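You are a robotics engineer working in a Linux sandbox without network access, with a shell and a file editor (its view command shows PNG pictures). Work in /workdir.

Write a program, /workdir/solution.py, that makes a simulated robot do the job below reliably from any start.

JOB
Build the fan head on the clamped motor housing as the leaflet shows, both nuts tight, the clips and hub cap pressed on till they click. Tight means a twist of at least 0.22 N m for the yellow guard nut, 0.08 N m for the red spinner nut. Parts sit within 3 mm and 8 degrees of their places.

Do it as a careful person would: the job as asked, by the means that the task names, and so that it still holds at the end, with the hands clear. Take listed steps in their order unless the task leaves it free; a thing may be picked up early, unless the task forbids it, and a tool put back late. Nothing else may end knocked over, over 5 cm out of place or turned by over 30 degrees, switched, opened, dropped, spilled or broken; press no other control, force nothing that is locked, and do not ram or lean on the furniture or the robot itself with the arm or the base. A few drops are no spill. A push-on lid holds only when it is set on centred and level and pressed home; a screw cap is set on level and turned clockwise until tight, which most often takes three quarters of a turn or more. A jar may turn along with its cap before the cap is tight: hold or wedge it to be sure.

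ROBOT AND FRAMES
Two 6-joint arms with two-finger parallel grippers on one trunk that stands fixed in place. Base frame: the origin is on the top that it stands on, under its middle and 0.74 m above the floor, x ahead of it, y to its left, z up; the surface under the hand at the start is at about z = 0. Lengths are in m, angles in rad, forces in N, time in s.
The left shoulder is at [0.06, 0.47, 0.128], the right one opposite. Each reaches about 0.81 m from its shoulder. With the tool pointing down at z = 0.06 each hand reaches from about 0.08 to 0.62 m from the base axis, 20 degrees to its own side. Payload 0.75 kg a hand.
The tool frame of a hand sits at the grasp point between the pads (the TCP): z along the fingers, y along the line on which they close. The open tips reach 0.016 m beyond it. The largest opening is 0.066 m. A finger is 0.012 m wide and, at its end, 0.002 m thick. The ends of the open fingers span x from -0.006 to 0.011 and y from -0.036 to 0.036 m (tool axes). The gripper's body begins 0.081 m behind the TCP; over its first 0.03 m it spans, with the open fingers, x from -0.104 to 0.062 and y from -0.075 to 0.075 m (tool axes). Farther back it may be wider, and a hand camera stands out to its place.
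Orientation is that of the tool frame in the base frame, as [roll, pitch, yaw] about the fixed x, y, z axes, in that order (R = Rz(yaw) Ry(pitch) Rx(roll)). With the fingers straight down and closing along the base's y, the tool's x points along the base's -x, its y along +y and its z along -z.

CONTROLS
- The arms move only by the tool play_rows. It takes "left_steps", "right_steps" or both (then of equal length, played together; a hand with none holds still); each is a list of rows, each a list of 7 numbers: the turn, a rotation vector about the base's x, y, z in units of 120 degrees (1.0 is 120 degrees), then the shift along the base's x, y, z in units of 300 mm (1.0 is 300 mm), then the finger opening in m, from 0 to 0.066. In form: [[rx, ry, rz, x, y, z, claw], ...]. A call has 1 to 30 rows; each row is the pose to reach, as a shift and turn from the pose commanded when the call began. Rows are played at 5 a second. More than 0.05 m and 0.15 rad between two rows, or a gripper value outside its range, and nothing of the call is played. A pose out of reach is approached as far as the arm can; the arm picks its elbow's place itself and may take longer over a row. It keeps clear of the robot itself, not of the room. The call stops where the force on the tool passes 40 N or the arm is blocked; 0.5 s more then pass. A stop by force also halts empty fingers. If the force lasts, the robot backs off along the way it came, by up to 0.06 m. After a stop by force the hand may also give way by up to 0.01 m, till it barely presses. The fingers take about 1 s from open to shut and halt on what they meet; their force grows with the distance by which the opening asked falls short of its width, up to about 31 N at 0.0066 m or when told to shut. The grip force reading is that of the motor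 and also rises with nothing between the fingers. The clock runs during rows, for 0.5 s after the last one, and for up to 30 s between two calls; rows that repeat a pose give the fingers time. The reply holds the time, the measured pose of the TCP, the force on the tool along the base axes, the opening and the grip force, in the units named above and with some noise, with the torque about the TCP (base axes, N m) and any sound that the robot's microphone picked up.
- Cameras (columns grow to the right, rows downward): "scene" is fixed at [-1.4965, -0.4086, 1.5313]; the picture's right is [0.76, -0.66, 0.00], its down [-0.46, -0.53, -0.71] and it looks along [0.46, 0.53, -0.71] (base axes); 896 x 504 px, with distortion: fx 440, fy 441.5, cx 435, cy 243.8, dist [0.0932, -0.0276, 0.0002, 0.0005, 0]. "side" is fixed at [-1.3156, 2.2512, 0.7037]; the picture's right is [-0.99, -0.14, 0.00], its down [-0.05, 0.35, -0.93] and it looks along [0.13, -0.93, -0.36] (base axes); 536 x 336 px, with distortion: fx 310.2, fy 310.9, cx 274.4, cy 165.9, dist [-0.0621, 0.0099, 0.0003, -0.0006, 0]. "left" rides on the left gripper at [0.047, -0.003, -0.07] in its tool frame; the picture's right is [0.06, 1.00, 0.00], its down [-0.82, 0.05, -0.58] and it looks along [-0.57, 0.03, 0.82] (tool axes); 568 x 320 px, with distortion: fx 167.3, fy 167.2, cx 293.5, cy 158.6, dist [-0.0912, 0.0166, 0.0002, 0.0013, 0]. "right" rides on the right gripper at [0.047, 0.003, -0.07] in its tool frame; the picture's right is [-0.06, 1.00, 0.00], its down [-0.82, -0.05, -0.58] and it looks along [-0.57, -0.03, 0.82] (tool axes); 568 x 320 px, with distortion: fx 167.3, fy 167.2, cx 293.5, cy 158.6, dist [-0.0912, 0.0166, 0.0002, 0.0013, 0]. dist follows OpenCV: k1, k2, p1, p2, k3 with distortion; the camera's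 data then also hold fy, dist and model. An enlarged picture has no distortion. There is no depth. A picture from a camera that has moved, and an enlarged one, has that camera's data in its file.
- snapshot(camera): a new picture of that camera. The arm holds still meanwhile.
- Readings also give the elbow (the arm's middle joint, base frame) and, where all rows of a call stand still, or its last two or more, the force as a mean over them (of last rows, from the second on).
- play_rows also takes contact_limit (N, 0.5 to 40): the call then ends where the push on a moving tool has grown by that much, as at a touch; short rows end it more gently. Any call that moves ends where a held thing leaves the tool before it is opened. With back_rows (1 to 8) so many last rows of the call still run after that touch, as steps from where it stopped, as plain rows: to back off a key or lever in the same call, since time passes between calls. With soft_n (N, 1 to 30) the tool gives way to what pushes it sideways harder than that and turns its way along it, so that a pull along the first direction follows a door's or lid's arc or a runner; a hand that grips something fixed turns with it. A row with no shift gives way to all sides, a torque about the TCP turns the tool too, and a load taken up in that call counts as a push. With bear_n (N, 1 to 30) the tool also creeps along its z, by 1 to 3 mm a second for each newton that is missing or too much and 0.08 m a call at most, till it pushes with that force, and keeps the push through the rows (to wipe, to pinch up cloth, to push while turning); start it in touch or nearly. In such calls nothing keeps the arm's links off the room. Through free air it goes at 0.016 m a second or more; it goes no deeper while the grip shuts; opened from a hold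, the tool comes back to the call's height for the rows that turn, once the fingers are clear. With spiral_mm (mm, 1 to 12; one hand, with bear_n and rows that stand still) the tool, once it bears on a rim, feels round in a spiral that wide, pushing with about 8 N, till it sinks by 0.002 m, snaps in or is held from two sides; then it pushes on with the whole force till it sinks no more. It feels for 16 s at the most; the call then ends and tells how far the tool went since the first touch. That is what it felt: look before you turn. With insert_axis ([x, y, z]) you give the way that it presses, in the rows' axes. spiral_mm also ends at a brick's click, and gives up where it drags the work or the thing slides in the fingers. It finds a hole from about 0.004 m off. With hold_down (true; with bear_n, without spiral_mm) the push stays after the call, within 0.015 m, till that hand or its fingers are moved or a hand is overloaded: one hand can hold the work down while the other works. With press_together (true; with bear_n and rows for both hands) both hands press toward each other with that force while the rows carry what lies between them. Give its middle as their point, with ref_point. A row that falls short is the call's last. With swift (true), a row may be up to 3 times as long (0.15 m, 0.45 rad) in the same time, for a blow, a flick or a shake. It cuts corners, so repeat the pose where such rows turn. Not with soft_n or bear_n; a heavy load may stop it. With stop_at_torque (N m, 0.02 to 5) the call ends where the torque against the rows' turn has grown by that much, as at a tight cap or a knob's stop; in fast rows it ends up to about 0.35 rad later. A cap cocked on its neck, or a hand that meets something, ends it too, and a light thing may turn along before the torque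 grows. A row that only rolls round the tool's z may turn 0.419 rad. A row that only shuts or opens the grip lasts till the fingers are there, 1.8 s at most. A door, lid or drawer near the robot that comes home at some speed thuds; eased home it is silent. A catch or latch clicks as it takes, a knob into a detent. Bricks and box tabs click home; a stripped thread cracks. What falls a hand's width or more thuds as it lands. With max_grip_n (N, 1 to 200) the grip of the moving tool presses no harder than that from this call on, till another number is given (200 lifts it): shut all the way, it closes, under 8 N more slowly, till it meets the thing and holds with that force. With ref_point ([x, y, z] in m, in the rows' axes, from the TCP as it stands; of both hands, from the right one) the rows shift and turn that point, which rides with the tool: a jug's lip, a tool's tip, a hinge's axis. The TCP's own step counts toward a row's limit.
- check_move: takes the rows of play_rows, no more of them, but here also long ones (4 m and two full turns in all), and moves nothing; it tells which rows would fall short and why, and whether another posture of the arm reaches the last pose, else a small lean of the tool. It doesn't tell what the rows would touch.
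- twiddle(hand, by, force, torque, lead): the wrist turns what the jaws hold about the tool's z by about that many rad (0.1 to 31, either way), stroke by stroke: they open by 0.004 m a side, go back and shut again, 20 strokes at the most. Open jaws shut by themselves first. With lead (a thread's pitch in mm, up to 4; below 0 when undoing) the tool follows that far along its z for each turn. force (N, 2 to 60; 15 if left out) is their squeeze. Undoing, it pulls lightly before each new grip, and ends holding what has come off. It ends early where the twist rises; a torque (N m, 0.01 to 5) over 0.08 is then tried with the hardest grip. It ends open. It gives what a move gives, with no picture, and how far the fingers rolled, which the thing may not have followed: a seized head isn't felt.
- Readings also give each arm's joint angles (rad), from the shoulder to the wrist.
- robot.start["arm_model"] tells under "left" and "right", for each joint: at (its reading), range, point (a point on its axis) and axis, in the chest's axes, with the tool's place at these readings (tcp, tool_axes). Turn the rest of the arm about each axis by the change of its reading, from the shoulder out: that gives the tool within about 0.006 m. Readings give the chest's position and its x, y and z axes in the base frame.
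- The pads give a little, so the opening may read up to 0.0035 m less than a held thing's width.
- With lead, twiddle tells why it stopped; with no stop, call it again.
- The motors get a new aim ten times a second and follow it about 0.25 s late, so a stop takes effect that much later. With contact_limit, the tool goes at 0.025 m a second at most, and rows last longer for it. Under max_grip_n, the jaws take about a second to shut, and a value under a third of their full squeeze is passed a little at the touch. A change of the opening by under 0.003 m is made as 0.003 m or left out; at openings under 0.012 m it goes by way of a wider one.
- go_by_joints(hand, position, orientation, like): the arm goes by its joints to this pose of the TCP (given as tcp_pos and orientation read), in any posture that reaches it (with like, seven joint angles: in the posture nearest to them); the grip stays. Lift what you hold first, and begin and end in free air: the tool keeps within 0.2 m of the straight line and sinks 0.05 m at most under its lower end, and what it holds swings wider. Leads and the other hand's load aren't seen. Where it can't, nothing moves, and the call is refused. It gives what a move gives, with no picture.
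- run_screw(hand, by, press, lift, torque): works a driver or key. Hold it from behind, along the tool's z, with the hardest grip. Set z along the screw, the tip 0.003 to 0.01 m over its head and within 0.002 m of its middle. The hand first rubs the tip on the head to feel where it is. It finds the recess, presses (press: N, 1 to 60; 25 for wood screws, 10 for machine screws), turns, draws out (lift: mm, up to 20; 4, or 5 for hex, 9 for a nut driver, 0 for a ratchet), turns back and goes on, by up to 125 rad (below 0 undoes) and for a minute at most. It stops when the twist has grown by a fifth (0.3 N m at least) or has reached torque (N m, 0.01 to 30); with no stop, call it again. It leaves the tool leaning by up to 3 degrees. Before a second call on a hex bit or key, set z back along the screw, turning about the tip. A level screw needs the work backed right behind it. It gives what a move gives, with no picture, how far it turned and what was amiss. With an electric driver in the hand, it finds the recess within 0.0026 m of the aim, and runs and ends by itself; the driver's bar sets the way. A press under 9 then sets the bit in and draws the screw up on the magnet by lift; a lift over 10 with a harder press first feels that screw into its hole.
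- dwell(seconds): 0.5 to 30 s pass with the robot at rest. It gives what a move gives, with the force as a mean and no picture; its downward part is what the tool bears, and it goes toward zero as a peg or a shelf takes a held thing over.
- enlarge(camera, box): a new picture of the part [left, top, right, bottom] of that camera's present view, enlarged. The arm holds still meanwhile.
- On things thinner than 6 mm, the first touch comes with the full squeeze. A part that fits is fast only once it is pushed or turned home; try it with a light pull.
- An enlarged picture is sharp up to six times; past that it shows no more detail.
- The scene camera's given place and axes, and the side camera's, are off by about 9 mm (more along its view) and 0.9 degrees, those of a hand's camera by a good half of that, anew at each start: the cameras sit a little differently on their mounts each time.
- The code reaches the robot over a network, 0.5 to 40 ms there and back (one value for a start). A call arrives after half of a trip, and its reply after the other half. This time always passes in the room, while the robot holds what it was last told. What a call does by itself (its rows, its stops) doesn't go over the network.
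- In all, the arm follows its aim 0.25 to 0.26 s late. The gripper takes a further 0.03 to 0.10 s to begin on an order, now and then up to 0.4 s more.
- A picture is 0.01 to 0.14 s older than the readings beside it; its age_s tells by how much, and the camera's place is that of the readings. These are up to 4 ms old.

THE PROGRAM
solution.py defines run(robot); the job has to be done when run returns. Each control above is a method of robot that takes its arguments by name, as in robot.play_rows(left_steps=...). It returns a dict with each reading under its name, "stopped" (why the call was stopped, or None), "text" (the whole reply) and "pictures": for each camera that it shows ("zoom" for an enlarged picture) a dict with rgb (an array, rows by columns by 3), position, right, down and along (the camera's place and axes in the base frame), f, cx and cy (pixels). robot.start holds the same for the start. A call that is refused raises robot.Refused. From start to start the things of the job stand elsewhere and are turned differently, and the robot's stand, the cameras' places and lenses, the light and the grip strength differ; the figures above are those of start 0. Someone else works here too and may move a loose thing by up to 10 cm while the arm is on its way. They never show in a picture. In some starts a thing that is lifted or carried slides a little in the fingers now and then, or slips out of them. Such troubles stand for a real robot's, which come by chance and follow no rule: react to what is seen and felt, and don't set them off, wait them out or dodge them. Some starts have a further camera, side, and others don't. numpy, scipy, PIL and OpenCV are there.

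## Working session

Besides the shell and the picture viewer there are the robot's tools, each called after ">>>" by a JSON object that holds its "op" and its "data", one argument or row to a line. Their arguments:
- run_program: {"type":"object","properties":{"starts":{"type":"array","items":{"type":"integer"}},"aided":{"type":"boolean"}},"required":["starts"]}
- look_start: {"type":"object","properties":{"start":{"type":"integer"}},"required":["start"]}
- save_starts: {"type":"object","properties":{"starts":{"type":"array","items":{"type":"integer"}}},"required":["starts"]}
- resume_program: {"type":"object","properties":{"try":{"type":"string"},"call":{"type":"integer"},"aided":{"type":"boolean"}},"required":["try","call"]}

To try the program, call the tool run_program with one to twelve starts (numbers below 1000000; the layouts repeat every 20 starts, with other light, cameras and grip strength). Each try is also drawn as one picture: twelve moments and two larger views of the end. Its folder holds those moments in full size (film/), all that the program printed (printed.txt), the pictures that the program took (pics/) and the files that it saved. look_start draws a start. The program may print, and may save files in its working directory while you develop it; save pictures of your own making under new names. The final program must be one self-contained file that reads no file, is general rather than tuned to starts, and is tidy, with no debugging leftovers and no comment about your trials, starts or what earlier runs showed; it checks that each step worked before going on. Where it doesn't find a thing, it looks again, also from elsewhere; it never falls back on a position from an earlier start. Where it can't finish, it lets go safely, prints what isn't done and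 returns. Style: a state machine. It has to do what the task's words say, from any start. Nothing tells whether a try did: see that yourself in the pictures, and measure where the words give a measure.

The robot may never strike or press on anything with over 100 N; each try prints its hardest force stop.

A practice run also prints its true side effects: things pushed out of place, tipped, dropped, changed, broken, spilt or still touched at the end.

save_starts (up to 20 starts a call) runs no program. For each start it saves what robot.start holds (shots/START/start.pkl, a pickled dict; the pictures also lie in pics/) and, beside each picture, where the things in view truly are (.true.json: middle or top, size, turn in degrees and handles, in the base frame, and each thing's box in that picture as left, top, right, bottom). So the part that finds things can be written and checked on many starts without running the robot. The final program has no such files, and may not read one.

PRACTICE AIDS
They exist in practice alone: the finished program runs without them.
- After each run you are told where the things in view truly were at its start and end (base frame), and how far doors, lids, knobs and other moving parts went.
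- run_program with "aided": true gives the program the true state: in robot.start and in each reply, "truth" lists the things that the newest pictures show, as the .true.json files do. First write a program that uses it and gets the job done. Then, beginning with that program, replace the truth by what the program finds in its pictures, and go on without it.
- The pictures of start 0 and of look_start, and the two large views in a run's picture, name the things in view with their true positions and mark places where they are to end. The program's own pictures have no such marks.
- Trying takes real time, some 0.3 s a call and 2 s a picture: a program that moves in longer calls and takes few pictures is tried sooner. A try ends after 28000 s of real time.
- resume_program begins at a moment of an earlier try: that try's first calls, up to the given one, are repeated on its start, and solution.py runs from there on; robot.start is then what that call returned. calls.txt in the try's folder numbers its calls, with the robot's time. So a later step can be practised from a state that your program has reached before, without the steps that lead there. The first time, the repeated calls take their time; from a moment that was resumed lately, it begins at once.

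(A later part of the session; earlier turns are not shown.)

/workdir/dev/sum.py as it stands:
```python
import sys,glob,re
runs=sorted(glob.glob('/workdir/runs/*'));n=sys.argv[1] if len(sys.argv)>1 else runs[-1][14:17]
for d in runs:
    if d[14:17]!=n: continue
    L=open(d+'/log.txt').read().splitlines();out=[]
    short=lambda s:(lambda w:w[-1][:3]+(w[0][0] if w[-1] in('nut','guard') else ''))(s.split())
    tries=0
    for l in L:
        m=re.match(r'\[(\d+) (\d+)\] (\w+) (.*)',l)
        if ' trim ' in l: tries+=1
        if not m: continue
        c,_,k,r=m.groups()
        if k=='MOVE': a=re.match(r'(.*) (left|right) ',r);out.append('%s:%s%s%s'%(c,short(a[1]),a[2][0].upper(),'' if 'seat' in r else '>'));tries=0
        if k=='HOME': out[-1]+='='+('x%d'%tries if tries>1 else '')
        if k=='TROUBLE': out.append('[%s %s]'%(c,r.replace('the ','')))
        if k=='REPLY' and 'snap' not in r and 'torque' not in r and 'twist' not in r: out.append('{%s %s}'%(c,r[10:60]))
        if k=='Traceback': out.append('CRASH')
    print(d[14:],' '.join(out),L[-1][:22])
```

>>> {"op": "run_program", "data": {
  "starts": [70,71,72,73,74,75,76,77,78,79]
}}

```text
start 70: the program ran to its end; ended at 850 s after 457 calls; force stops 0; side effects: none; picture: runs/040_start70/film.png
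truly, at the start (base frame, m): fan motor middle [0.49, -0.003, 0.039], turned 136.0 degrees; grey rear guard middle [0.244, 0.22, 0.022], turned -79.0 degrees; teal rotor middle [0.561, 0.224, 0.01], turned -83.0 degrees; white front guard middle [0.325, -0.198, 0.026], turned -79.0 degrees; yellow guard nut middle [0.516, 0.405, 0.007], turned 178.0 degrees; red spinner nut middle [0.438, 0.169, 0.008], turned 23.0 degrees; teal hub cap middle [0.483, -0.331, 0.007], turned 8.0 degrees; blue guard clip middle [0.44, -0.422, 0.007], turned -66.0 degrees; blue guard clip middle [0.474, -0.182, 0.007], turned -64.0 degrees; blue guard clip middle [0.414, 0.083, 0.007], turned -3.0 degrees; leaflet middle [0.634, -0.09, 0.133], turned -90.0 degrees
truly, at the end (base frame, m): grey rear guard middle [0.309, 0.03, 0.092], turned -90.0 degrees; teal rotor middle [0.303, 0.028, 0.106], turned -119.0 degrees; white front guard middle [0.31, 0.03, 0.127], turned -90.0 degrees; yellow guard nut middle [0.31, 0.03, 0.081], turned 130.0 degrees; teal hub cap middle [0.483, -0.331, 0.007], turned 8.0 degrees; blue guard clip middle [0.23, 0.058, 0.007], turned 82.0 degrees; blue guard clip middle [0.233, -0.045, 0.112], turned -23.0 degrees; blue guard clip middle [0.385, -0.046, 0.112], turned 69.0 degrees; blue guard clip middle [0.234, 0.106, 0.112], turned 0.0 degrees
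approach: the blue guard clip is not where it was
choose: no hand can take the blue guard clip to its seat
choose: no hand can take the blue guard clip to its seat
choose: no hand can take the blue guard clip to its seat
Not mounted: blue guard clip, teal hub cap

start 71: the program ran to its end; ended at 1017 s after 566 calls; force stops 0; side effects: none; picture: runs/040_start71/film.png
truly, at the start (base frame, m): fan motor middle [0.53, -0.084, 0.039], turned 143.0 degrees; grey rear guard middle [0.279, 0.212, 0.022], turned -10.0 degrees; teal rotor middle [0.584, 0.239, 0.01], turned 63.0 degrees; white front guard middle [0.365, -0.201, 0.026], turned 3.0 degrees; yellow guard nut middle [0.541, 0.427, 0.007], turned 150.0 degrees; red spinner nut middle [0.547, -0.003, 0.008], turned 67.0 degrees; teal hub cap middle [0.53, -0.405, 0.007], turned -147.0 degrees; blue guard clip middle [0.515, 0.089, 0.007], turned -123.0 degrees; blue guard clip middle [0.459, -0.33, 0.007], turned 117.0 degrees; blue guard clip middle [0.464, 0.031, 0.007], turned -170.0 degrees; blue guard clip middle [0.283, -0.333, 0.007], turned 106.0 degrees; leaflet middle [0.685, -0.085, 0.133], turned -90.0 degrees
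truly, at the end (base frame, m): fan motor middle [0.36, -0.021, 0.087], turned 86.0 degrees; grey rear guard middle [0.361, -0.02, 0.092], turned 1.0 degrees; teal rotor middle [0.361, -0.028, 0.106], turned -49.0 degrees; white front guard middle [0.361, -0.021, 0.127], turned 1.0 degrees; yellow guard nut middle [0.36, -0.02, 0.081], turned 51.0 degrees; red spinner nut middle [0.36, -0.021, 0.124], turned -155.0 degrees; teal hub cap middle [0.361, -0.021, 0.148], turned -109.0 degrees; blue guard clip middle [0.436, 0.057, 0.112], turned -160.0 degrees; blue guard clip middle [0.437, -0.095, 0.112], turned -116.0 degrees; blue guard clip middle [0.284, 0.055, 0.112], turned -161.0 degrees
grasp: the fingers did not get down to the red spinner nut
verify: the blue guard clip is not home
The fan head is built.

start 72: the program ran to its end; ended at 946 s after 539 calls; force stops 0; side effects: none; picture: runs/040_start72/film.png
truly, at the start (base frame, m): fan motor middle [0.454, -0.064, 0.039], turned 60.0 degrees; grey rear guard middle [0.209, 0.134, 0.022], turned 171.0 degrees; teal rotor middle [0.519, 0.248, 0.01], turned 62.0 degrees; white front guard middle [0.178, -0.19, 0.026], turned -99.0 degrees; yellow guard nut middle [0.317, 0.325, 0.007], turned 152.0 degrees; red spinner nut middle [0.484, 0.097, 0.008], turned 134.0 degrees; teal hub cap middle [0.434, -0.24, 0.007], turned -138.0 degrees; blue guard clip middle [0.382, -0.305, 0.007], turned 130.0 degrees; blue guard clip middle [0.21, -0.406, 0.007], turned 113.0 degrees; blue guard clip middle [0.367, -0.23, 0.007], turned 87.0 degrees; blue guard clip middle [0.431, 0.07, 0.007], turned -72.0 degrees; leaflet middle [0.634, -0.14, 0.133], turned -90.0 degrees
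truly, at the end (base frame, m): fan motor middle [0.31, -0.02, 0.087], turned 86.0 degrees; grey rear guard middle [0.31, -0.02, 0.092], turned -178.0 degrees; teal rotor middle [0.317, -0.024, 0.106], turned 13.0 degrees; white front guard middle [0.31, -0.021, 0.127], turned 2.0 degrees; yellow guard nut middle [0.31, -0.02, 0.081], turned 108.0 degrees; red spinner nut middle [0.31, -0.02, 0.124], turned 26.0 degrees; teal hub cap middle [0.31, -0.021, 0.148], turned -108.0 degrees; blue guard clip middle [0.388, -0.094, 0.112], turned 71.0 degrees; leaflet middle [0.634, -0.14, 0.133], turned -90.0 degrees
verify: the yellow guard nut is not home
screw: the red spinner nut is not in the fingers
The fan head is built.

start 73: the program ran to its end; ended at 263 s after 194 calls; force stops 0; side effects: none; picture: runs/040_start73/film.png
truly, at the start (base frame, m): fan motor middle [0.304, -0.118, 0.039], turned -56.0 degrees; grey rear guard middle [0.109, 0.214, 0.022], turned -65.0 degrees; teal rotor middle [0.349, 0.25, 0.01], turned 87.0 degrees; white front guard middle [0.006, -0.2, 0.026], turned -131.0 degrees; yellow guard nut middle [0.251, 0.41, 0.007], turned -136.0 degrees; red spinner nut middle [0.321, -0.169, 0.008], turned 176.0 degrees; teal hub cap middle [0.235, -0.299, 0.007], turned 8.0 degrees; blue guard clip middle [0.353, -0.085, 0.007], turned 151.0 degrees; blue guard clip middle [0.309, -0.273, 0.007], turned -129.0 degrees; blue guard clip middle [0.311, -0.319, 0.007], turned 171.0 degrees; leaflet middle [0.484, -0.14, 0.133], turned -90.0 degrees
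truly, at the end (base frame, m): fan motor middle [0.306, -0.115, 0.039], turned -57.0 degrees; grey rear guard middle [0.109, 0.214, 0.022], turned -65.0 degrees; teal rotor middle [0.349, 0.25, 0.01], turned 87.0 degrees; white front guard middle [0.006, -0.2, 0.026], turned -131.0 degrees; yellow guard nut middle [0.251, 0.41, 0.007], turned -136.0 degrees; red spinner nut middle [0.321, -0.169, 0.008], turned 176.0 degrees; teal hub cap middle [0.235, -0.299, 0.007], turned 8.0 degrees; blue guard clip middle [0.353, -0.085, 0.007], turned 151.0 degrees; blue guard clip middle [0.309, -0.273, 0.007], turned -129.0 degrees; blue guard clip middle [0.164, 0.058, 0.007], turned 60.0 degrees; blue guard clip middle [0.311, -0.319, 0.007], turned 171.0 degrees; leaflet middle [0.484, -0.14, 0.133], turned -90.0 degrees
survey: the right camera did not see the housing and a guard well
grasp: the fingers did not get down to the fan motor
grasp: the fingers did not get down to the fan motor
grasp: the fingers did not get down to the fan motor
grasp: the fingers did not get down to the fan motor
grasp: the fingers did not get down to the fan motor
Not mounted: fan motor, grey rear guard, yellow guard nut, teal rotor, red spinner nut, white front guard, blue guard clip, blue guard clip, blue guard clip, blue guard clip, teal hub cap

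start 74: the program ran to its end; ended at 872 s after 480 calls; force stops 1, the hardest at 40 N; side effects: none; picture: runs/040_start74/film.png
truly, at the start (base frame, m): fan motor middle [0.611, 0.182, 0.039], turned -144.0 degrees; grey rear guard middle [0.272, 0.248, 0.022], turned -103.0 degrees; teal rotor middle [0.519, 0.405, 0.01], turned 73.0 degrees; white front guard middle [0.257, -0.195, 0.026], turned -70.0 degrees; yellow guard nut middle [0.486, 0.045, 0.007], turned -117.0 degrees; red spinner nut middle [0.465, -0.227, 0.008], turned -83.0 degrees; teal hub cap middle [0.441, -0.441, 0.007], turned -30.0 degrees; blue guard clip middle [0.419, -0.331, 0.007], turned -46.0 degrees; blue guard clip middle [0.494, -0.282, 0.007], turned -28.0 degrees; blue guard clip middle [0.555, -0.299, 0.007], turned -82.0 degrees; blue guard clip middle [0.344, -0.365, 0.007], turned -33.0 degrees; leaflet middle [0.681, -0.149, 0.133], turned -91.0 degrees
truly, at the end (base frame, m): fan motor middle [0.36, -0.021, 0.087], turned -94.0 degrees; grey rear guard middle [0.36, -0.02, 0.092], turned -178.0 degrees; teal rotor middle [0.363, -0.028, 0.106], turned -29.0 degrees; white front guard middle [0.359, -0.02, 0.127], turned -88.0 degrees; yellow guard nut middle [0.36, -0.02, 0.081], turned 121.0 degrees; red spinner nut middle [0.36, -0.021, 0.124], turned -59.0 degrees; teal hub cap middle [0.359, -0.02, 0.148], turned 27.0 degrees; blue guard clip middle [0.438, -0.094, 0.112], turned 69.0 degrees; blue guard clip middle [0.282, 0.053, 0.112], turned 72.0 degrees; blue guard clip middle [0.433, 0.058, 0.112], turned -68.0 degrees; blue guard clip middle [0.286, -0.098, 0.112], turned -21.0 degrees
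The fan head is built.

start 75: the program ran to its end; ended at 1013 s after 563 calls; force stops 0; side effects: none; picture: runs/040_start75/film.png
truly, at the start (base frame, m): fan motor middle [0.455, 0.017, 0.039], turned -98.0 degrees; grey rear guard middle [0.238, 0.252, 0.022], turned 21.0 degrees; teal rotor middle [0.512, 0.233, 0.01], turned 71.0 degrees; white front guard middle [0.211, -0.185, 0.026], turned -74.0 degrees; yellow guard nut middle [0.368, 0.429, 0.007], turned -18.0 degrees; red spinner nut middle [0.404, -0.281, 0.008], turned -86.0 degrees; teal hub cap middle [0.332, -0.424, 0.007], turned 49.0 degrees; blue guard clip middle [0.385, 0.072, 0.007], turned 11.0 degrees; blue guard clip middle [0.428, -0.099, 0.007], turned 23.0 degrees; blue guard clip middle [0.387, 0.163, 0.007], turned 178.0 degrees; blue guard clip middle [0.408, -0.234, 0.007], turned 24.0 degrees; leaflet middle [0.634, -0.09, 0.133], turned -90.0 degrees
truly, at the end (base frame, m): fan motor middle [0.31, 0.031, 0.087], turned -94.0 degrees; grey rear guard middle [0.31, 0.03, 0.092], turned 92.0 degrees; teal rotor middle [0.317, 0.03, 0.106], turned 35.0 degrees; white front guard middle [0.31, 0.029, 0.127], turned 2.0 degrees; yellow guard nut middle [0.31, 0.03, 0.081], turned -123.0 degrees; red spinner nut middle [0.31, 0.031, 0.124], turned -179.0 degrees; teal hub cap middle [0.31, 0.029, 0.148], turned 34.0 degrees; blue guard clip middle [0.388, -0.043, 0.112], turned 26.0 degrees; blue guard clip middle [0.383, 0.108, 0.112], turned 151.0 degrees; blue guard clip middle [0.237, -0.048, 0.112], turned 44.0 degrees
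grasp: the fingers did not get down to the red spinner nut
grasp: the fingers did not get down to the red spinner nut
verify: the blue guard clip is not home
The fan head is built.

start 76: the program ran to its end; ended at 1012 s after 568 calls; force stops 0; side effects: none; picture: runs/040_start76/film.png
truly, at the start (base frame, m): fan motor middle [0.364, 0.306, 0.039], turned -113.0 degrees; grey rear guard middle [0.203, 0.284, 0.022], turned -77.0 degrees; teal rotor middle [0.448, 0.178, 0.01], turned -70.0 degrees; white front guard middle [0.232, -0.223, 0.026], turned 17.0 degrees; yellow guard nut middle [0.477, 0.382, 0.007], turned 138.0 degrees; red spinner nut middle [0.418, -0.018, 0.008], turned 141.0 degrees; teal hub cap middle [0.434, -0.318, 0.007], turned 43.0 degrees; blue guard clip middle [0.276, 0.084, 0.007], turned 78.0 degrees; blue guard clip middle [0.38, -0.178, 0.007], turned -15.0 degrees; blue guard clip middle [0.352, -0.015, 0.007], turned -147.0 degrees; blue guard clip middle [0.233, -0.409, 0.007], turned -91.0 degrees; leaflet middle [0.584, -0.14, 0.133], turned -90.0 degrees
truly, at the end (base frame, m): fan motor middle [0.26, -0.02, 0.087], turned -94.0 degrees; grey rear guard middle [0.26, -0.02, 0.092], turned 179.0 degrees; teal rotor middle [0.253, -0.024, 0.106], turned -113.0 degrees; white front guard middle [0.26, -0.019, 0.127], turned -1.0 degrees; yellow guard nut middle [0.26, -0.02, 0.081], turned 73.0 degrees; red spinner nut middle [0.26, -0.02, 0.124], turned -77.0 degrees; teal hub cap middle [0.26, -0.019, 0.148], turned 12.0 degrees; blue guard clip middle [0.185, 0.057, 0.112], turned 39.0 degrees; blue guard clip middle [0.183, -0.095, 0.112], turned 70.0 degrees; blue guard clip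 middle [0.336, 0.055, 0.112], turned 71.0 degrees; blue guard clip middle [0.334, -0.096, 0.112], turned -116.0 degrees; leaflet middle [0.584, -0.14, 0.133], turned -90.0 degrees
verify: the blue guard clip is not home
approach: the blue guard clip is not where it was
The fan head is built.

start 77: the program ran to its end; ended at 258 s after 206 calls; force stops 0; side effects: none; picture: runs/040_start77/film.png
truly, at the start (base frame, m): fan motor middle [0.394, -0.029, 0.039], turned -106.0 degrees; grey rear guard middle [0.203, 0.115, 0.022], turned -156.0 degrees; teal rotor middle [0.508, 0.133, 0.01], turned 172.0 degrees; white front guard middle [0.055, -0.208, 0.026], turned -88.0 degrees; yellow guard nut middle [0.334, 0.302, 0.007], turned -2.0 degrees; red spinner nut middle [0.372, -0.206, 0.008], turned -132.0 degrees; teal hub cap middle [0.207, -0.488, 0.007], turned -36.0 degrees; blue guard clip middle [0.253, -0.161, 0.007], turned 133.0 degrees; blue guard clip middle [0.389, -0.098, 0.007], turned 3.0 degrees; blue guard clip middle [0.343, -0.395, 0.007], turned 148.0 degrees; leaflet middle [0.534, -0.19, 0.133], turned -90.0 degrees
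truly, at the end (base frame, m): fan motor middle [0.394, -0.029, 0.039], turned -106.0 degrees; grey rear guard middle [0.203, 0.115, 0.022], turned -156.0 degrees; teal rotor middle [0.508, 0.133, 0.01], turned 172.0 degrees; white front guard middle [0.055, -0.208, 0.026], turned -88.0 degrees; yellow guard nut middle [0.334, 0.302, 0.007], turned -2.0 degrees; red spinner nut middle [0.372, -0.206, 0.008], turned -132.0 degrees; teal hub cap middle [0.207, -0.488, 0.007], turned -36.0 degrees; blue guard clip middle [0.253, -0.161, 0.007], turned 133.0 degrees; blue guard clip middle [0.389, -0.098, 0.007], turned 3.0 degrees; blue guard clip middle [0.343, -0.395, 0.007], turned 148.0 degrees; blue guard clip middle [0.193, -0.339, 0.007], turned 84.0 degrees; leaflet middle [0.534, -0.19, 0.133], turned -90.0 degrees
survey: the right camera did not see the housing and a guard well
survey: the right camera did not see the housing and a guard well
survey: the right camera did not see the housing and a guard well
survey: the right camera did not see the housing and a guard well
survey: the right camera did not see the housing and a guard well
survey: the right camera did not see the housing and a guard well
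Not mounted: fan motor, grey rear guard, yellow guard nut, teal rotor, red spinner nut, white front guard, blue guard clip, blue guard clip, blue guard clip, blue guard clip, teal hub cap

start 78: the program ran to its end; ended at 1050 s after 572 calls; force stops 0; side effects: none; picture: runs/040_start78/film.png
truly, at the start (base frame, m): fan motor middle [0.415, 0.39, 0.039], turned 44.0 degrees; grey rear guard middle [0.288, 0.213, 0.022], turned -97.0 degrees; teal rotor middle [0.517, 0.262, 0.01], turned -84.0 degrees; white front guard middle [0.166, -0.23, 0.026], turned 13.0 degrees; yellow guard nut middle [0.277, 0.421, 0.007], turned -39.0 degrees; red spinner nut middle [0.403, -0.145, 0.008], turned 63.0 degrees; teal hub cap middle [0.332, -0.286, 0.007], turned -61.0 degrees; blue guard clip middle [0.441, 0.096, 0.007], turned 147.0 degrees; blue guard clip middle [0.427, -0.267, 0.007], turned -120.0 degrees; blue guard clip middle [0.385, -0.024, 0.007], turned 102.0 degrees; blue guard clip middle [0.473, -0.217, 0.007], turned 154.0 degrees; leaflet middle [0.62, -0.101, 0.133], turned -89.0 degrees
truly, at the end (base frame, m): fan motor middle [0.31, 0.03, 0.087], turned -94.0 degrees; grey rear guard middle [0.31, 0.03, 0.092], turned -91.0 degrees; teal rotor middle [0.302, 0.028, 0.106], turned -127.0 degrees; white front guard middle [0.309, 0.03, 0.127], turned 179.0 degrees; yellow guard nut middle [0.31, 0.03, 0.081], turned -88.0 degrees; red spinner nut middle [0.31, 0.03, 0.124], turned 103.0 degrees; teal hub cap middle [0.309, 0.03, 0.148], turned -31.0 degrees; blue guard clip middle [0.235, 0.107, 0.112], turned 162.0 degrees; blue guard clip middle [0.385, -0.046, 0.112], turned -20.0 degrees; blue guard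 clip middle [0.233, -0.045, 0.112], turned 154.0 degrees; blue guard clip middle [0.386, 0.105, 0.112], turned 127.0 degrees
verify: the teal hub cap is not home
The fan head is built.

start 79: the program ran to its end; ended at 1011 s after 573 calls; force stops 0; side effects: none; picture: runs/040_start79/film.png
truly, at the start (base frame, m): fan motor middle [0.495, -0.229, 0.039], turned -172.0 degrees; grey rear guard middle [0.171, 0.189, 0.022], turned 126.0 degrees; teal rotor middle [0.464, 0.28, 0.01], turned -47.0 degrees; white front guard middle [0.175, -0.151, 0.026], turned -78.0 degrees; yellow guard nut middle [0.366, 0.475, 0.007], turned 47.0 degrees; red spinner nut middle [0.472, -0.074, 0.008], turned 118.0 degrees; teal hub cap middle [0.382, -0.245, 0.007], turned 50.0 degrees; blue guard clip middle [0.421, 0.107, 0.007], turned -16.0 degrees; blue guard clip middle [0.373, -0.072, 0.007], turned 31.0 degrees; blue guard clip middle [0.498, -0.295, 0.007], turned -66.0 degrees; blue guard clip middle [0.491, 0.083, 0.007], turned -44.0 degrees; leaflet middle [0.634, -0.09, 0.133], turned -90.0 degrees
truly, at the end (base frame, m): grey rear guard middle [0.31, 0.03, 0.092], turned 92.0 degrees; teal rotor middle [0.304, 0.025, 0.106], turned -98.0 degrees; white front guard middle [0.31, 0.029, 0.127], turned 2.0 degrees; yellow guard nut middle [0.31, 0.03, 0.081], turned -13.0 degrees; red spinner nut middle [0.31, 0.03, 0.124], turned -136.0 degrees; teal hub cap middle [0.31, 0.029, 0.148], turned 79.0 degrees; blue guard clip middle [0.383, 0.108, 0.112], turned 28.0 degrees; blue guard clip middle [0.237, -0.048, 0.112], turned 21.0 degrees; blue guard clip middle [0.388, -0.044, 0.112], turned -18.0 degrees; blue guard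 clip middle [0.232, 0.103, 0.112], turned -88.0 degrees
approach: the red spinner nut is not where it was
verify: the blue guard clip is not home
verify: the blue guard clip is not home
The fan head is built.
```

```bash
cd /workdir; python3 dev/sum.py 040; cat dev/lg.sh; cat src/g_eyes.py
```

```text
040_start70 58:motR= 86:cliL> 103:guagL= 124:nutyL=x5 179:rotL= 203:nutrL=x9 302:guawR= 331:cliL= 359:cliR= 389:cliR= 422:cliL [426 approach blue guard clip is not where it was] [432 choose no hand can take blue guard clip to its seat] [444 choose no hand can take blue guard clip to its seat] [456 choose no hand can take blue guard clip to its seat] [457 850] cpu 23.26390
040_start71 51:motR= 74:cliL> 93:guagL= 118:nutyL> 136:nutyR=x5 199:rotL= 224:nutrL> [230 grasp fingers did not get down to red spinner nut] 239:nutrL> 260:nutrR=x8 349:guawR= 377:cliL [409 verify blue guard clip is not home] 412:cliL= 431:cliR= 464:cliR= 498:cliL=x2 537:capR= [566 1017] cpu 24.5581
040_start72 69:motR= 98:guagL= 124:nutyL [168 verify yellow guard nut is not home] 171:nutyR=x3 215:rotL= 241:nutrL [277 screw red spinner nut is not in fingers] 281:nutrR=x6 351:guawR= 383:cliR= 416:cliR= 449:cliR= 480:cliL= 513:capR= [539 946] cpu 24.52810
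040_start73 [63 survey right camera did not see housing and a guard well] 131:motR [139 grasp fingers did not get down to fan motor] 145:motR [152 grasp fingers did not get down to fan motor] 158:motR [165 grasp fingers did not get down to fan motor] 171:motR [178 grasp fingers did not get down to fan motor] 184:motR [190 grasp fingers did not get down to fan motor] [194 263] cpu 21.39228
040_start74 65:motL= 91:nutyL> 109:guagL= 136:nutyR=x5 198:rotL= 226:nutrR=x8 310:guawR= 336:cliR= 364:cliR= 390:cliR= 418:cliR= 447:capR= [480 872] cpu 21.78775
040_start75 69:motL= 96:cliL> 113:guagL= 138:nutyL=x5 195:rotL= 220:nutrR> 238:nutrL [245 grasp fingers did not get down to red spinner nut] 253:nutrL [260 grasp fingers did not get down to red spinner nut] 268:nutrL=x8 359:guawR= 389:cliR= 419:cliL [450 verify blue guard clip is not home] 453:cliL= 475:cliR= 504:cliL= 532:capR= [563 1013] cpu 28.6276
040_start76 66:motL= 94:nutrR> 112:cliL> 130:cliL> 146:guagL= 173:nutyL=x5 231:rotL= 255:nutrR=x9 360:guawR= 391:cliR= 423:cliL [455 verify blue guard clip is not home] 458:cliL= 473:cliL= 502:cliR [506 approach blue guard clip is not where it was] 512:cliR= 541:capR= [568 1012] cpu 28.9262
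040_start77 [51 survey right camera did not see housing and a guard well] [81 survey right camera did not see housing and a guard well] [112 survey right camera did not see housing and a guard well] [143 survey right camera did not see housing and a guard well] [174 survey right camera did not see housing and a guard well] [205 survey right camera did not see housing and a guard well] [206 258] cpu 21.78449
040_start78 55:motL= 78:cliL> 94:cliR> 113:guagL= 139:nutyL=x5 202:rotL= 229:nutrR> 247:nutrL=x8 341:guawR= 370:cliR= 404:cliL= 437:cliR= 466:cliR> 484:cliL= 520:capR [550 verify teal hub cap is not home] 553:capL= [572 1050] cpu 29.5582
040_start79 67:motR= 91:cliR> 107:guagL= 133:nutyL=x5 192:rotL= 215:nutrR> 236:nutrL [241 approach red spinner nut is not where it was] 247:nutrL=x9 348:guawR= 381:cliL [412 verify blue guard clip is not home] 415:cliL= 430:cliR= 461:cliR= 493:cliL [527 verify blue guard clip is not home] 530:cliL= 544:capR= [573 1011] cpu 28.2047
# usage: lg.sh rundir from to [grep -v pattern]
awk -F'[][ ]' -v a=$2 -v b=$3 '$2>=a && $2<=b' /workdir/runs/$1*/log.txt | sed 's/^\[\([0-9]*\) [0-9]*\]/\1/; s/  */ /g; s/\[ /[/g; s/ \]/]/g' | grep -vE "${4:-NOTHING}" | cut -c1-170

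# ---------------------------------------------------------------- looking

class Eyes:
    """Finds and measures things with the hand cameras."""
    # Lookouts of the left hand (x, y, facing, lean), mirrored for the right; they are tried a round at a time.
    LOOKOUTS = [[(0.27, 0.10, 0.0, 0.5), (0.20, 0.20, 0.0, 0.0), (0.37, 0.27, 0.0, 0.0), (0.30, 0.10, -1.57, 0.0)],
                [(0.30, 0.32, 1.4, 0.0), (0.22, 0.30, -1.57, 0.0), (0.36, 0.10, 0.0, 0.15), (0.25, 0.16, -0.4, 0.65)]]
    LOOKOUT_HEIGHT = 0.28
    # How far a held part may move: along the pads, across them and up, then about these axes (nan: by its sag).
    GRIPPED = (0.0007, 0.0007, 0.0004, 0.004, 0.004, 0.04)
    STAYED = (0.00015, 0.00015, 0.00015, 0.003, 0.003, 0.004)
    SLID = (0.0006, 0.0003, 0.002, math.nan, 0.025, 0.06)
    KNOCKED = (0.0015, 0.0003, 0.002, math.nan, 0.1, 0.06)

    def __init__(self, bench):
        self.bench, self.world = bench, bench.world

    def hiders(self, arm, view, subject, margin=0.0):
        """Tests for the points, in the camera's axes, that the fingers, a held part or other things hide."""
        camera = view.camera
        blocks = [(Fingers(view.opening), arm.calibration.mount, 0.0006 + margin / 2)]
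        blocks += [(other.shape, other.back @ camera, margin) for other in self.bench.obstacles(subject)]
        if arm.held and arm.held.part is not subject:
            blocks.append((arm.held.shape, inverse(arm.held.in_camera), margin))
        return [lambda spots, shape=shape, back=back, extra=extra: shape.hide(back[:3, 3], apply(back, spots), extra)
                for shape, back, extra in blocks]

    def sight(self, arm, part, guesses):
        """Fits the part to one new close-up, from each guess (its frame in the camera's axes, and the spread)."""
        hiders, pixels = self.hiders(arm, arm.lens, part), []
        for frame, spread in guesses:
            edges = Edges(arm.lens, part.shape, frame, hiders)
            play = 2.5 * np.sqrt(np.einsum('ijk,kl,ijl->ij', edges.motion, spread, edges.motion)) + 3
            pixels += [edges.pixels - play, edges.pixels + play] * (len(edges) >= 10)
        if not pixels:
            return []
        zoom = EDGE_NOISE * length(guesses[0][0][:3, 3]) / arm.lens.focal[0] / part.shape.rough
        view = arm.close_up(np.vstack(pixels), zoom)
        hiders = self.hiders(arm, view, part)
        sightings = [Sighting(view, part.shape, frame, spread, hiders) for frame, spread in guesses]
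        return [sighting for sighting in sightings if sighting.convincing]

    def record(self, sighting, thing):
        self.world.record(sighting, thing)
        self.world.solve()

    def look(self, arm, part):
        """Measures a resting part from where the hand is; tells whether it was seen where it should be."""
        sightings = self.sight(arm, part, [self.world.expect(arm.lens, part.thing)])
        if sightings:
            self.record(sightings[0], part.thing)
        return bool(sightings)

    def find(self, arm, part):
        """The same for a loose part, which may be a little off where it was."""
        if self.look(arm, part):
            return True
        self.bench.loosen(part)
        return self.look(arm, part)

    def circle(self, arm, part, height, swings):
        """Looks at the part from several sides; yields from each whether it was seen."""
        target = part.thing.position + UP * part.shape.top
        for swing in swings:
            self.bench.travel(arm, self.bench.viewpoint(arm, target, height, arm.polar(pose(target))[1] + swing), arm.OPEN)
            yield self.look(arm, part)

    def inspect(self, arm, part):
        """Looks at the part from where the hand is and, if need be, from two other sides."""
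        return self.look(arm, part) or any(self.circle(arm, part, 0.06, (0.9, -0.9)))

    def look_at_fingers(self, arm):
        """Finds how the camera sits on the hand."""
        frame, spread = self.world.expect(arm.lens, None)
        fingers = Fingers(arm.width)
        pixels = Edges(arm.lens, fingers, frame).pixels
        sighting = Sighting(arm.close_up(np.vstack([pixels - 12, pixels + 12])), fingers, frame, spread)
        if sighting.convincing:
            self.record(sighting, None)
        return sighting.convincing

    def regard(self, arm, *changes):
        """Measures the held part anew; of the ways in which it may have moved, a later one has to fit clearly better."""
        held = arm.held
        tool = inverse(held.in_tool)
        pads = apply(tool, (0.003, 0, Fingers.tip - held.shape.hold.depth / 2))
        carry = carry_step(level_pose(*pads, math.atan2(-tool[0, 1], tool[1, 1])))
        spreads = [np.diag(np.where(np.isnan(change), held.shape.hold.sag, change)) ** 2 for change in changes]
        best = None
        for sighting in self.sight(arm, held.part, [(held.in_camera, carry @ spread @ carry.T) for spread in spreads]):
            if best is None or sighting.count > 1.15 * best.count + 2:
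                best = sighting
        if best:
            held.in_camera = best.frame
        return best is not None

    def spot(self, arm, view, part):
        """Looks closely at the places where a whole picture hints at the part; tells whether one of them is it."""
        shape, others = part.shape, self.bench.obstacles(part)
        chart = Chart(view, shape.cue, self.hiders(arm, view, part, 0.004))
        places = (place for place in chart.peaks(np.clip(shape.size, 0.02, 0.06))
                  if clearance(np.array([[*place, 0.005]]), others) > 0.002)
        turns = math.ceil((shape.period or 0) / 0.36) or 1
        for x, y in itertools.islice(places, 3):
            frames = [level_pose(x, y, 0, (shape.period or 0) * (i - turns // 2) / turns) for i in range(turns)]
            sightings = self.sight(arm, part, [self.world.expect_at(arm.lens, frame, 0.002 + 0.06 * shape.size, 0.1) for frame in frames])
            best = max(sightings, key=lambda sighting: sighting.share * sighting.count, default=None)
            if best and best.certain:
                seen = best.view.camera @ best.frame
                eye = best.view.camera[:3, 3]
                foot = eye + (seen[:3, 3] - eye) * eye[2] / (eye[2] - seen[2, 3])
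                if clearance(foot[None] + UP * 0.005, others) > 0.004:
                    self.bench.put(part, level_pose(*foot, yaw_of(seen)), shift=0.05)
                    self.record(best, part.thing)
                    return True
        return False

    def lookouts(self, near):
        """Arms and poses to search from; those round the point `near` come first."""
        if near is not None:
            target = near * [1, 1, 0]
            arm = min(self.bench.arms, key=lambda arm: length(target - arm.chain.shoulder))
            for swing in (0.0, 1.5, -1.5):
                yield arm, self.bench.viewpoint(arm, target, 0.2, arm.polar(pose(target))[1] + swing, slant=0.2)
        arms = sorted(self.bench.arms, key=lambda arm: abs(arm.tool[1, 3]))
        for lookouts in self.LOOKOUTS:
            for arm in arms:
                side = np.sign(arm.chain.shoulder[1])
                for x, y, facing, lean in lookouts:
                    yield arm, arm.eased(tool_pose((x, side * y, self.LOOKOUT_HEIGHT), side * facing, lean))
            arms.reverse()

    def search_seat(self, part):
        """Looks whether a part that was lost near its seat has stayed there."""
        seat, mouth = part.seat, part.shape.fit.mouth
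        if length((part.last_seen - seat[:3, 3])[:2]) < 0.03 + part.shape.hold.out and part.last_seen[2] > 0.06:
            arm = min(self.bench.arms, key=lambda arm: length(arm.tool[:3, 3] - seat[:3, 3]))
            self.bench.mate(part, raised(seat, mouth / 2), rise=mouth / 3, tilt=0.1)
            if not self.inspect(arm, part):
                self.bench.forget(part)
                part.last_seen = part.last_seen * [1, 1, 0]

    def search(self, parts):
        """Looks from one place after another till all these parts are found."""
        for part in parts:
            if part.thing is None and part.last_seen is not None and part.base and part.base.thing:
                self.search_seat(part)
        parts = [part for part in parts if part.thing is None]
        if not parts:
            return
        for arm, tool in self.lookouts(parts[0].last_seen):
            self.bench.make_way(arm)
            self.bench.travel(arm, tool, opening=arm.OPEN)
            view, missed = arm.picture(), set()
            for part in parts:
                if part.thing is None and part.shape.name not in missed and not self.spot(arm, view, part):
                    missed.add(part.shape.name)
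            if not missed:
                return
        raise Trouble('not found: ' + ', '.join(sorted(missed)))

    def calibrate(self, arm, housing, guards):
        """Looks at the housing and the nearest guard from several sides, which tells how the arm truly stands."""
        guard = min(guards, key=lambda part: length(part.thing.position - arm.chain.shoulder))
        self.bench.make_way(arm)
        seen = 0
        for part, height, swing in ((guard, 0.15, 0), (housing, 0.12, -0.9), (housing, 0.08, 0.9), (guard, 0.11, 1.2), (guard, 0.11, -1.2)):
            target = part.thing.position + UP * part.shape.top / 2
            self.bench.travel(arm, self.bench.viewpoint(arm, target, height, arm.polar(pose(target))[1] + swing))
            seen += self.look(arm, guard) + self.look(arm, housing)
        return seen >= 5
```

```bash
cd /workdir; cat src/f_bench.py src/h_plan.py
```

```text
# ---------------------------------------------------------------- the bench: what is on it, and ways across it

class Part:
    """One thing on the bench; `thing` is where it rests, and None while it is held or not found."""

    def __init__(self, shape, step=0, base=None, bearing=0.0):
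        self.shape, self.step, self.base, self.thing = shape, step, base, None
        self.place = shape.fit and level_pose(0, 0, 0, bearing) @ level_pose(shape.fit.out, 0, shape.fit.z, shape.fit.yaw)
        self.mounted, self.fastened = base is None, False
        self.last_seen = None
        self.mishaps = []       # poses of a tool in which taking or mounting it went wrong

    @property
    def seat(self):
        """Where it is to end."""
        frame = self.thing.frame if self.mounted else self.base.seat @ self.place
        return level_pose(*frame[:3, 3], yaw_of(frame))

    def sits(self, height):
        """Whether it is on its mate, less than `height` above its seat."""
        offset = self.thing.position - self.seat[:3, 3]
        return length(offset[:2]) < 4 * self.shape.fit.play and -0.003 < offset[2] < height

    @property
    def lodged(self):
        return self.sits(self.shape.fit.mouth)


class Held:
    """A part in a hand, kept in the camera's axes."""

    def __init__(self, part, arm):
        self.part, self.shape, self.calibration = part, part.shape, arm.calibration
        self.in_camera = inverse(arm.lens.camera) @ part.thing.frame

    @property
    def in_tool(self):
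        return self.calibration.mount @ self.in_camera

    def fills(self, width):
        """Whether the part may be what keeps the fingers this far apart."""
        return -0.003 < width - self.shape.hold.width < 0.003

    def hull(self):
        return apply(self.in_tool, [(x + ring * math.cos(angle), y + ring * math.sin(angle), low)
                                    for x, y, radius, low, _ in self.shape.bulk for ring in np.arange(radius, 0, -0.02)
                                    for angle in np.linspace(0, 2 * math.pi, 3 + int(ring / 0.004), endpoint=False)])


class Obstacle:
    def __init__(self, shape, frame):
        self.shape, self.position, self.back = shape, frame[:3, 3].tolist(), inverse(frame)


def clearance(points, obstacles, enough=0.03):
    """The least gap between the points and the obstacles, if it is less than `enough`."""
    gap, columns = enough, np.ascontiguousarray(points.T)
    low, high = columns.min(1).tolist(), columns.max(1).tolist()
    for obstacle in obstacles:
        (x, y, z), shape = obstacle.position, obstacle.shape
        span, top = 1.3 * shape.size + gap, z + shape.top + gap
        if low[0] - span < x < high[0] + span and low[1] - span < y < high[1] + span and low[2] < top:
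            near = (columns[2] < top) & ((columns[0] - x) ** 2 + (columns[1] - y) ** 2 < span ** 2)
            if near.any():
                gap = min(gap, shape.distance(apply(obstacle.back, points[near])).min())
    return gap


def headroom(points, obstacles):
    """The least gap that the points leave to the obstacles as they go straight up."""
    return clearance((points + np.arange(0.015, 0.13, 0.015)[:, None, None] * UP).reshape(-1, 3), obstacles)


class Bench:
    ROOM = 0.02     # kept between a travelling hand and everything else

    def __init__(self, robot, parts):
        self.world = World()
        self.arms = [Arm(robot, side, self.world) for side in ('left', 'right')]
        self.parts = parts

    def put(self, part, frame, **doubts):
        part.thing = self.world.admit(Thing(part.shape, frame, **doubts))

    def mate(self, part, frame, rise=0.0025, tilt=0.02):
        """Notes that the part sits on its base, about at `frame`."""
        base, spin = part.base.thing, 0.015 if part.shape.keyed else 0.04
        self.put(part, inverse(base.frame) @ frame, base=base, shift=part.shape.fit.play, rise=rise, tilt=tilt, spin=spin)

    def loosen(self, part):
        """Allows for the part to have been nudged."""
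        thing = part.thing
        self.put(part, nudged(thing.anchor, thing.value), base=thing.base, shift=0.003, spin=0.05, rise=thing.sigma[2], tilt=thing.sigma[3])

    @staticmethod
    def forget(part):
        if part.thing:
            part.last_seen, part.thing = part.thing.position, None

    def obstacles(self, *but):
        known = [part for part in self.parts if part.thing and part not in but]
        return [Obstacle(Stand(), np.eye(4))] + [Obstacle(part.shape, part.thing.frame) for part in known]

    @staticmethod
    def hull(arm, opening=0.0):
        points = Fingers(max(opening, arm.width)).hull()
        return points if arm.held is None else np.vstack([points, arm.held.hull()])

    def viewpoint(self, arm, target, height, facing=None, slant=0.42):
        """An easy pose from which the camera sees the point `target`, the finger tips `height` above it."""
        bearing = arm.polar(pose(target))[1]
        obstacles, hull = self.obstacles(), self.hull(arm)
        options = []
        for extra in (0, 0.03, 0.06, 0.1):
            for swing in np.arange(-2.4, 2.5, 0.4):
                back = heading(bearing + swing) * (math.tan(slant) * (0.086 + height + extra) - 0.047)
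                upright = tool_pose(target - back + UP * (height + extra + Fingers.tip), bearing + swing)
                tool = arm.eased(upright)
                gap = clearance(apply(tool, hull), obstacles)
                wish = 0 if facing is None else 3 * wrap(bearing + swing - facing) ** 2
                lean = length(step_between(upright, tool)[3:])
                options.append((arm.strain(tool) + wish + 30 * extra + 20 * lean ** 2 + 1000 * max(0, self.ROOM - gap), tool))
        return min(options, key=RATING)[1]

    def travel(self, arm, goal, opening=None):
        """Takes the hand up, across and down to `goal`, high enough to clear loose parts wherever they are."""
        start, obstacles, hull = arm.tool, self.obstacles(), self.hull(arm, opening or 0.0)
        loose = [part for part in self.parts if not (part.mounted and part.thing) and not (arm.held and arm.held.part is part)]
        clutter = max([0.02] + [min(part.shape.top, 0.09) for part in loose])
        best = (-math.inf, None)
        for height in np.arange(min(start[2, 3], goal[2, 3]), 0.36, 0.02):
            first, last = (raised(tool, max(0, height - tool[2, 3])) for tool in (start, goal))
            for bends, across in enumerate(arm.crossings(first, last)):
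                gaps = [min(points[:, 2].min() - clutter, clearance(points, obstacles))
                        for points in (apply(tool, hull) for tool in across)]
                merit = min(min(gaps), self.ROOM) - 0.0004 * bends
                if merit > best[0] and all(arm.stretch(tool)[0] < arm.REACH + 0.002 for tool in across):
                    best = (merit, first, across, last)
                if min(gaps) >= self.ROOM or min(gaps[0], gaps[-1]) == min(gaps):
                    break
            if best[0] > self.ROOM - 0.001:
                break
        if best[0] < 0.004:
            raise Trouble(f'the {arm.side} arm has no free way')
        _, first, across, last = best
        up = [arm.eased(tool) for tool in arm.sweep(start, first, 0.02)[:-1]]
        down = [arm.eased(tool) for tool in arm.sweep(last, goal, 0.02)[:-1]] + [goal] if last[2, 3] > goal[2, 3] else []
        if not arm.follow(up + across[not first[2, 3] > start[2, 3]:] + down, opening=opening):
            raise Trouble(f'the {arm.side} arm was stopped on its way')

    def park(self, arm):
        place = arm.chain.shoulder * [1, 0.9, 0] + [0.26, 0, 0.21]
        if length(arm.tool[:3, 3] - place) > 0.03:
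            self.travel(arm, tool_pose(place, 0.0))

    def make_way(self, arm):
        for other in self.arms:
            if other is not arm:
                self.park(other)

# ---------------------------------------------------------------- choosing parts, arms and grips

class Station:
    """A place where a part is taken or left, with what stands round it and the height that it is come to from."""
    LEANS = (0.0, 0.15, -0.15, 0.3, -0.3, 0.45, -0.45, 0.62, -0.62)
    FACINGS = 24

    def __init__(self, shape, frame, obstacles, mishaps=(), seat=False):
        self.shape, self.frame, self.seat = shape, frame, seat
        self.mishaps = [tool for tool in mishaps if length(tool[:3, 3] - frame[:3, 3]) < shape.size + shape.top + 0.04]
        middle = apply(frame, [UP * shape.top / 2])
        self.obstacles = [other for other in obstacles if clearance(middle, [other]) > 0]
        self.hull = Fingers(shape.hold.width + 0.006 if seat else shape.hold.opening).hull()
        self.rise = shape.fit.clear + 0.004 if seat else 0.02
        self.known = {}

    def grips(self):
        """Poses of the tool, in the part's frame, that grip it. A nut's upright grip has it on the wrist's axis."""
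        hold = self.shape.hold
        corners = [(x, 0, Fingers.tip) for x in (Fingers.far, Fingers.near)]
        for lean in self.LEANS:
            pad = np.array([0.0 if self.shape.fit.thread and not lean else 0.0033, 0, Fingers.tip - hold.depth / 2])
            tool = tool_pose((0, 0, 0), 0.0, lean)
            tool[:3, 3] = -apply(tool, pad) * [1, 1, 0] + UP * (hold.floor - apply(tool, corners)[:, 2].min())
            for facing in np.arange(self.FACINGS) * 2 * math.pi / self.FACINGS:
                if not (hold.out and abs(wrap(facing - math.pi / 4, math.pi / 2)) < 0.3):
                    for side in (-1, 1) if hold.out else (0,):
                        yield lean, side, facing, level_pose(0, 0, 0, facing) @ tool @ pose((0, side * hold.out, 0))

    def touches(self):
        """Poses of the tool, in the part's frame, with the shut finger tips on its top; their long edge stays level."""
        for lean in (0.0, 0.06, -0.06, 0.12, -0.12, 0.2, -0.2):
            tool = pose(rotation=pointing_down(0.0) @ turn([lean, 0, 0]))
            tool[:3, 3] = UP * self.shape.top - apply(tool, (Fingers.middle, -0.01 * tool[2, 1], Fingers.tip))
            for facing in np.arange(self.FACINGS) * 2 * math.pi / self.FACINGS:
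                yield abs(lean), level_pose(0, 0, 0, facing) @ tool

    def strain(self, arm, tool):
        strain = arm.strain(tool)
        if strain == math.inf:
            return strain
        shun = sum(3 * math.exp(-3 * length(step_between(mishap, tool)[3:]) ** 2) for mishap in self.mishaps)
        return max(strain, arm.strain(raised(tool, self.rise))) + 12 * (1 + tool[2, 2]) + shun

    def crowding(self, tool):
        points = apply(tool, self.hull)
        gap = min(clearance(points + UP * 0.002, self.obstacles), points[self.hull[:, 2] < -0.02, 2].min())
        if gap > 0.001:
            gap = min(gap, headroom(points, self.obstacles))
        return 5 * math.exp(-gap / 0.005) if gap > 0.001 else math.inf

    def easiest(self, arm, options):
        """Of options (kind, tool pose, choice), the effort and choice of each kind's easiest."""
        best = {}
        for strain, kind, tool, choice in sorted(((self.strain(arm, option[1]), *option) for option in options), key=RATING):
            to_beat = best.get(kind, (math.inf,))[0]
            if strain + 0.2 < to_beat:
                effort = strain + self.crowding(tool)
                if effort < to_beat:
                    best[kind] = effort, choice
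        return best

    def ways(self, arm, keyed):
        """The easiest grip of each kind; grips of one kind differ only by a turn that the part may be given."""
        if (arm, keyed) not in self.known:
            self.known[arm, keyed] = self.easiest(arm, [
                ((lean, side, keyed and round(wrap(facing + 0.001, keyed), 2)), self.frame @ grip, grip)
                for lean, side, facing, grip in self.grips() if not (lean and self.seat and self.shape.fit.thread)])
        return self.known[arm, keyed]

    def best_turn(self, arm):
        """The effort and turn with which the arm best leaves here what it holds."""
        period = self.seat and self.shape.keyed or 2 * math.pi / self.FACINGS
        turns = [level_pose(0, 0, 0, period * i) for i in range(round(2 * math.pi / period))]
        options = [(None, self.frame @ turned @ inverse(arm.held.in_tool), turned) for turned in turns]
        return self.easiest(arm, options).get(None, (math.inf, None))


class Move:
    """Taking a part with one arm and grip from one station to another; with no source, pushing it where it is."""

    def __init__(self, effort=math.inf, part=None, arm=None, grip=None, source=None, station=None):
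        self.effort, self.part, self.arm, self.grip, self.source, self.station = effort, part, arm, grip, source, station

    def __lt__(self, other):
        return self.effort < other.effort


class Planner:
    DETOUR = 4.0    # effort of setting a part down and gripping it anew
    SPOTS = [(x, y) for x in np.arange(0.10, 0.5, 0.04) for y in np.arange(-0.36, 0.37, 0.04)]

    def __init__(self, bench):
        self.bench = bench

    def scene(self, part):
        """What stands on the bench when this part's turn has come."""
        earlier = [other for other in self.bench.parts if other.step < part.step and not other.mounted]
        return self.bench.obstacles(part, *earlier) + [Obstacle(other.shape, other.seat) for other in earlier]

    def source(self, part, later=False):
        return Station(part.shape, part.thing.frame, self.scene(part) if later else self.bench.obstacles(part), part.mishaps)

    def seat(self, part):
        return Station(part.shape, part.seat, self.scene(part), part.mishaps, seat=True)

    def ease(self, station):
        """The effort of the easiest grip there."""
        return min((effort for arm in self.bench.arms for effort, _ in station.ways(arm, None).values()), default=math.inf)

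    def route(self, part, source, station):
        keyed = part.shape.keyed if station.seat else None
        moves = [Move(effort + station.ways(arm, keyed)[kind][0], part, arm, grip, source, station)
                 for arm in self.bench.arms for kind, (effort, grip) in source.ways(arm, keyed).items()
                 if kind in station.ways(arm, keyed)]
        return min(moves, default=Move())

    def spots(self, part, arms):
        """Free places on the bench, now and later; those that the given arms reach best come first."""
        shape, obstacles = part.shape, self.bench.obstacles(part) + self.scene(part)
        ring = np.array([heading(angle) * shape.size + UP * z for angle in np.arange(0, 6.28, 0.4) for z in (0.005, 0.05, 0.09)])
        rated = []
        for spot in self.SPOTS:
            gap = clearance(ring + [*spot, 0], obstacles, 0.07)
            if gap > 0.03 and clearance(np.array([[*spot, 0.005]]), obstacles, 2 * shape.size) > shape.size:
                reaches = [length(spot - arm.chain.shoulder[:2]) for arm in arms]
                rated.append((sum(max(0, reach - 0.5, 0.34 - reach) for reach in reaches) - gap, spot))
        return [Station(shape, level_pose(*spot, 0), obstacles) for _, spot in sorted(rated, key=RATING)[:8]]

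    def detour(self, part, source, seat):
        """The best move to a free place from which the part can then be taken to its seat."""
        takers, givers = ([arm for arm in self.bench.arms if station.ways(arm, None)] for station in (source, seat))
        teams = [[arm] for arm in takers if arm in givers] or [self.bench.arms]
        best = Move()
        for team in teams if takers else []:
            for station in self.spots(part, team)[:8 // len(teams)]:
                move = self.route(part, source, station)
                if move < best:
                    move.effort += self.DETOUR + self.route(part, station, seat).effort
                    best = min(best, move)
        return best

    def thrust(self, part, seat):
        """The most upright way to bear on the part."""
        options = [(lean, part.thing.frame @ touch, touch) for lean, touch in seat.touches()]
        return min((Move(effort + 15 * lean, part, arm, touch, None, seat) for arm in self.bench.arms
                    for lean, (effort, touch) in seat.easiest(arm, options).items()), default=Move())

    def plan(self, part):
        source, seat = self.source(part), self.seat(part)
        if part.shape.fit.snaps and part.sits(0.004):
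            return self.thrust(part, seat)
        move = self.route(part, source, seat)
        return move if move.effort < self.ease(source) + self.DETOUR + 1 else min(move, self.detour(part, source, seat))

    def allot(self, parts):
        """Gives like parts those of their bases that suit them best; returns the part to take next."""
        lodged = [part for part in parts if part.lodged]
        if lodged or len(parts) == 1:
            return (lodged or parts)[0]
        bases, seats = [part.base for part in parts], [self.seat(part) for part in parts]
        efforts = [[min(self.route(part, source, seat).effort, 2 * self.DETOUR) + length((source.frame - seat.frame)[:2, 3]) ** 2
                    for seat in seats] for part, source in zip(parts, map(self.source, parts))]
        order = min(itertools.permutations(range(len(parts))), key=lambda order: sum(row[i] for row, i in zip(efforts, order)))
        for part, i in zip(parts, order):
            part.base = bases[i]
        return min(((row[i], part) for part, row, i in zip(parts, efforts, order)), key=RATING)[1]

    def clear_up(self, parts):
        """A move for one of these parts that would be hard to get at when its turn has come, if there is one."""
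        for part in parts:
            source = self.source(part)
            if self.ease(self.source(part, later=True)) > self.ease(source) + self.DETOUR / 2:
                move = self.detour(part, source, self.seat(part))
                if move.part:
                    return move
        return None

    def stowage(self, arm):
        """The best free place to set down what the arm holds."""
        options = [(station.best_turn(arm)[0], station) for station in self.spots(arm.held.part, [arm])]
        effort, station = min(options, key=RATING, default=(math.inf, None))
        if effort == math.inf:
            raise Trouble(f'there is no free place for the {arm.held.shape.name}')
        return station
```

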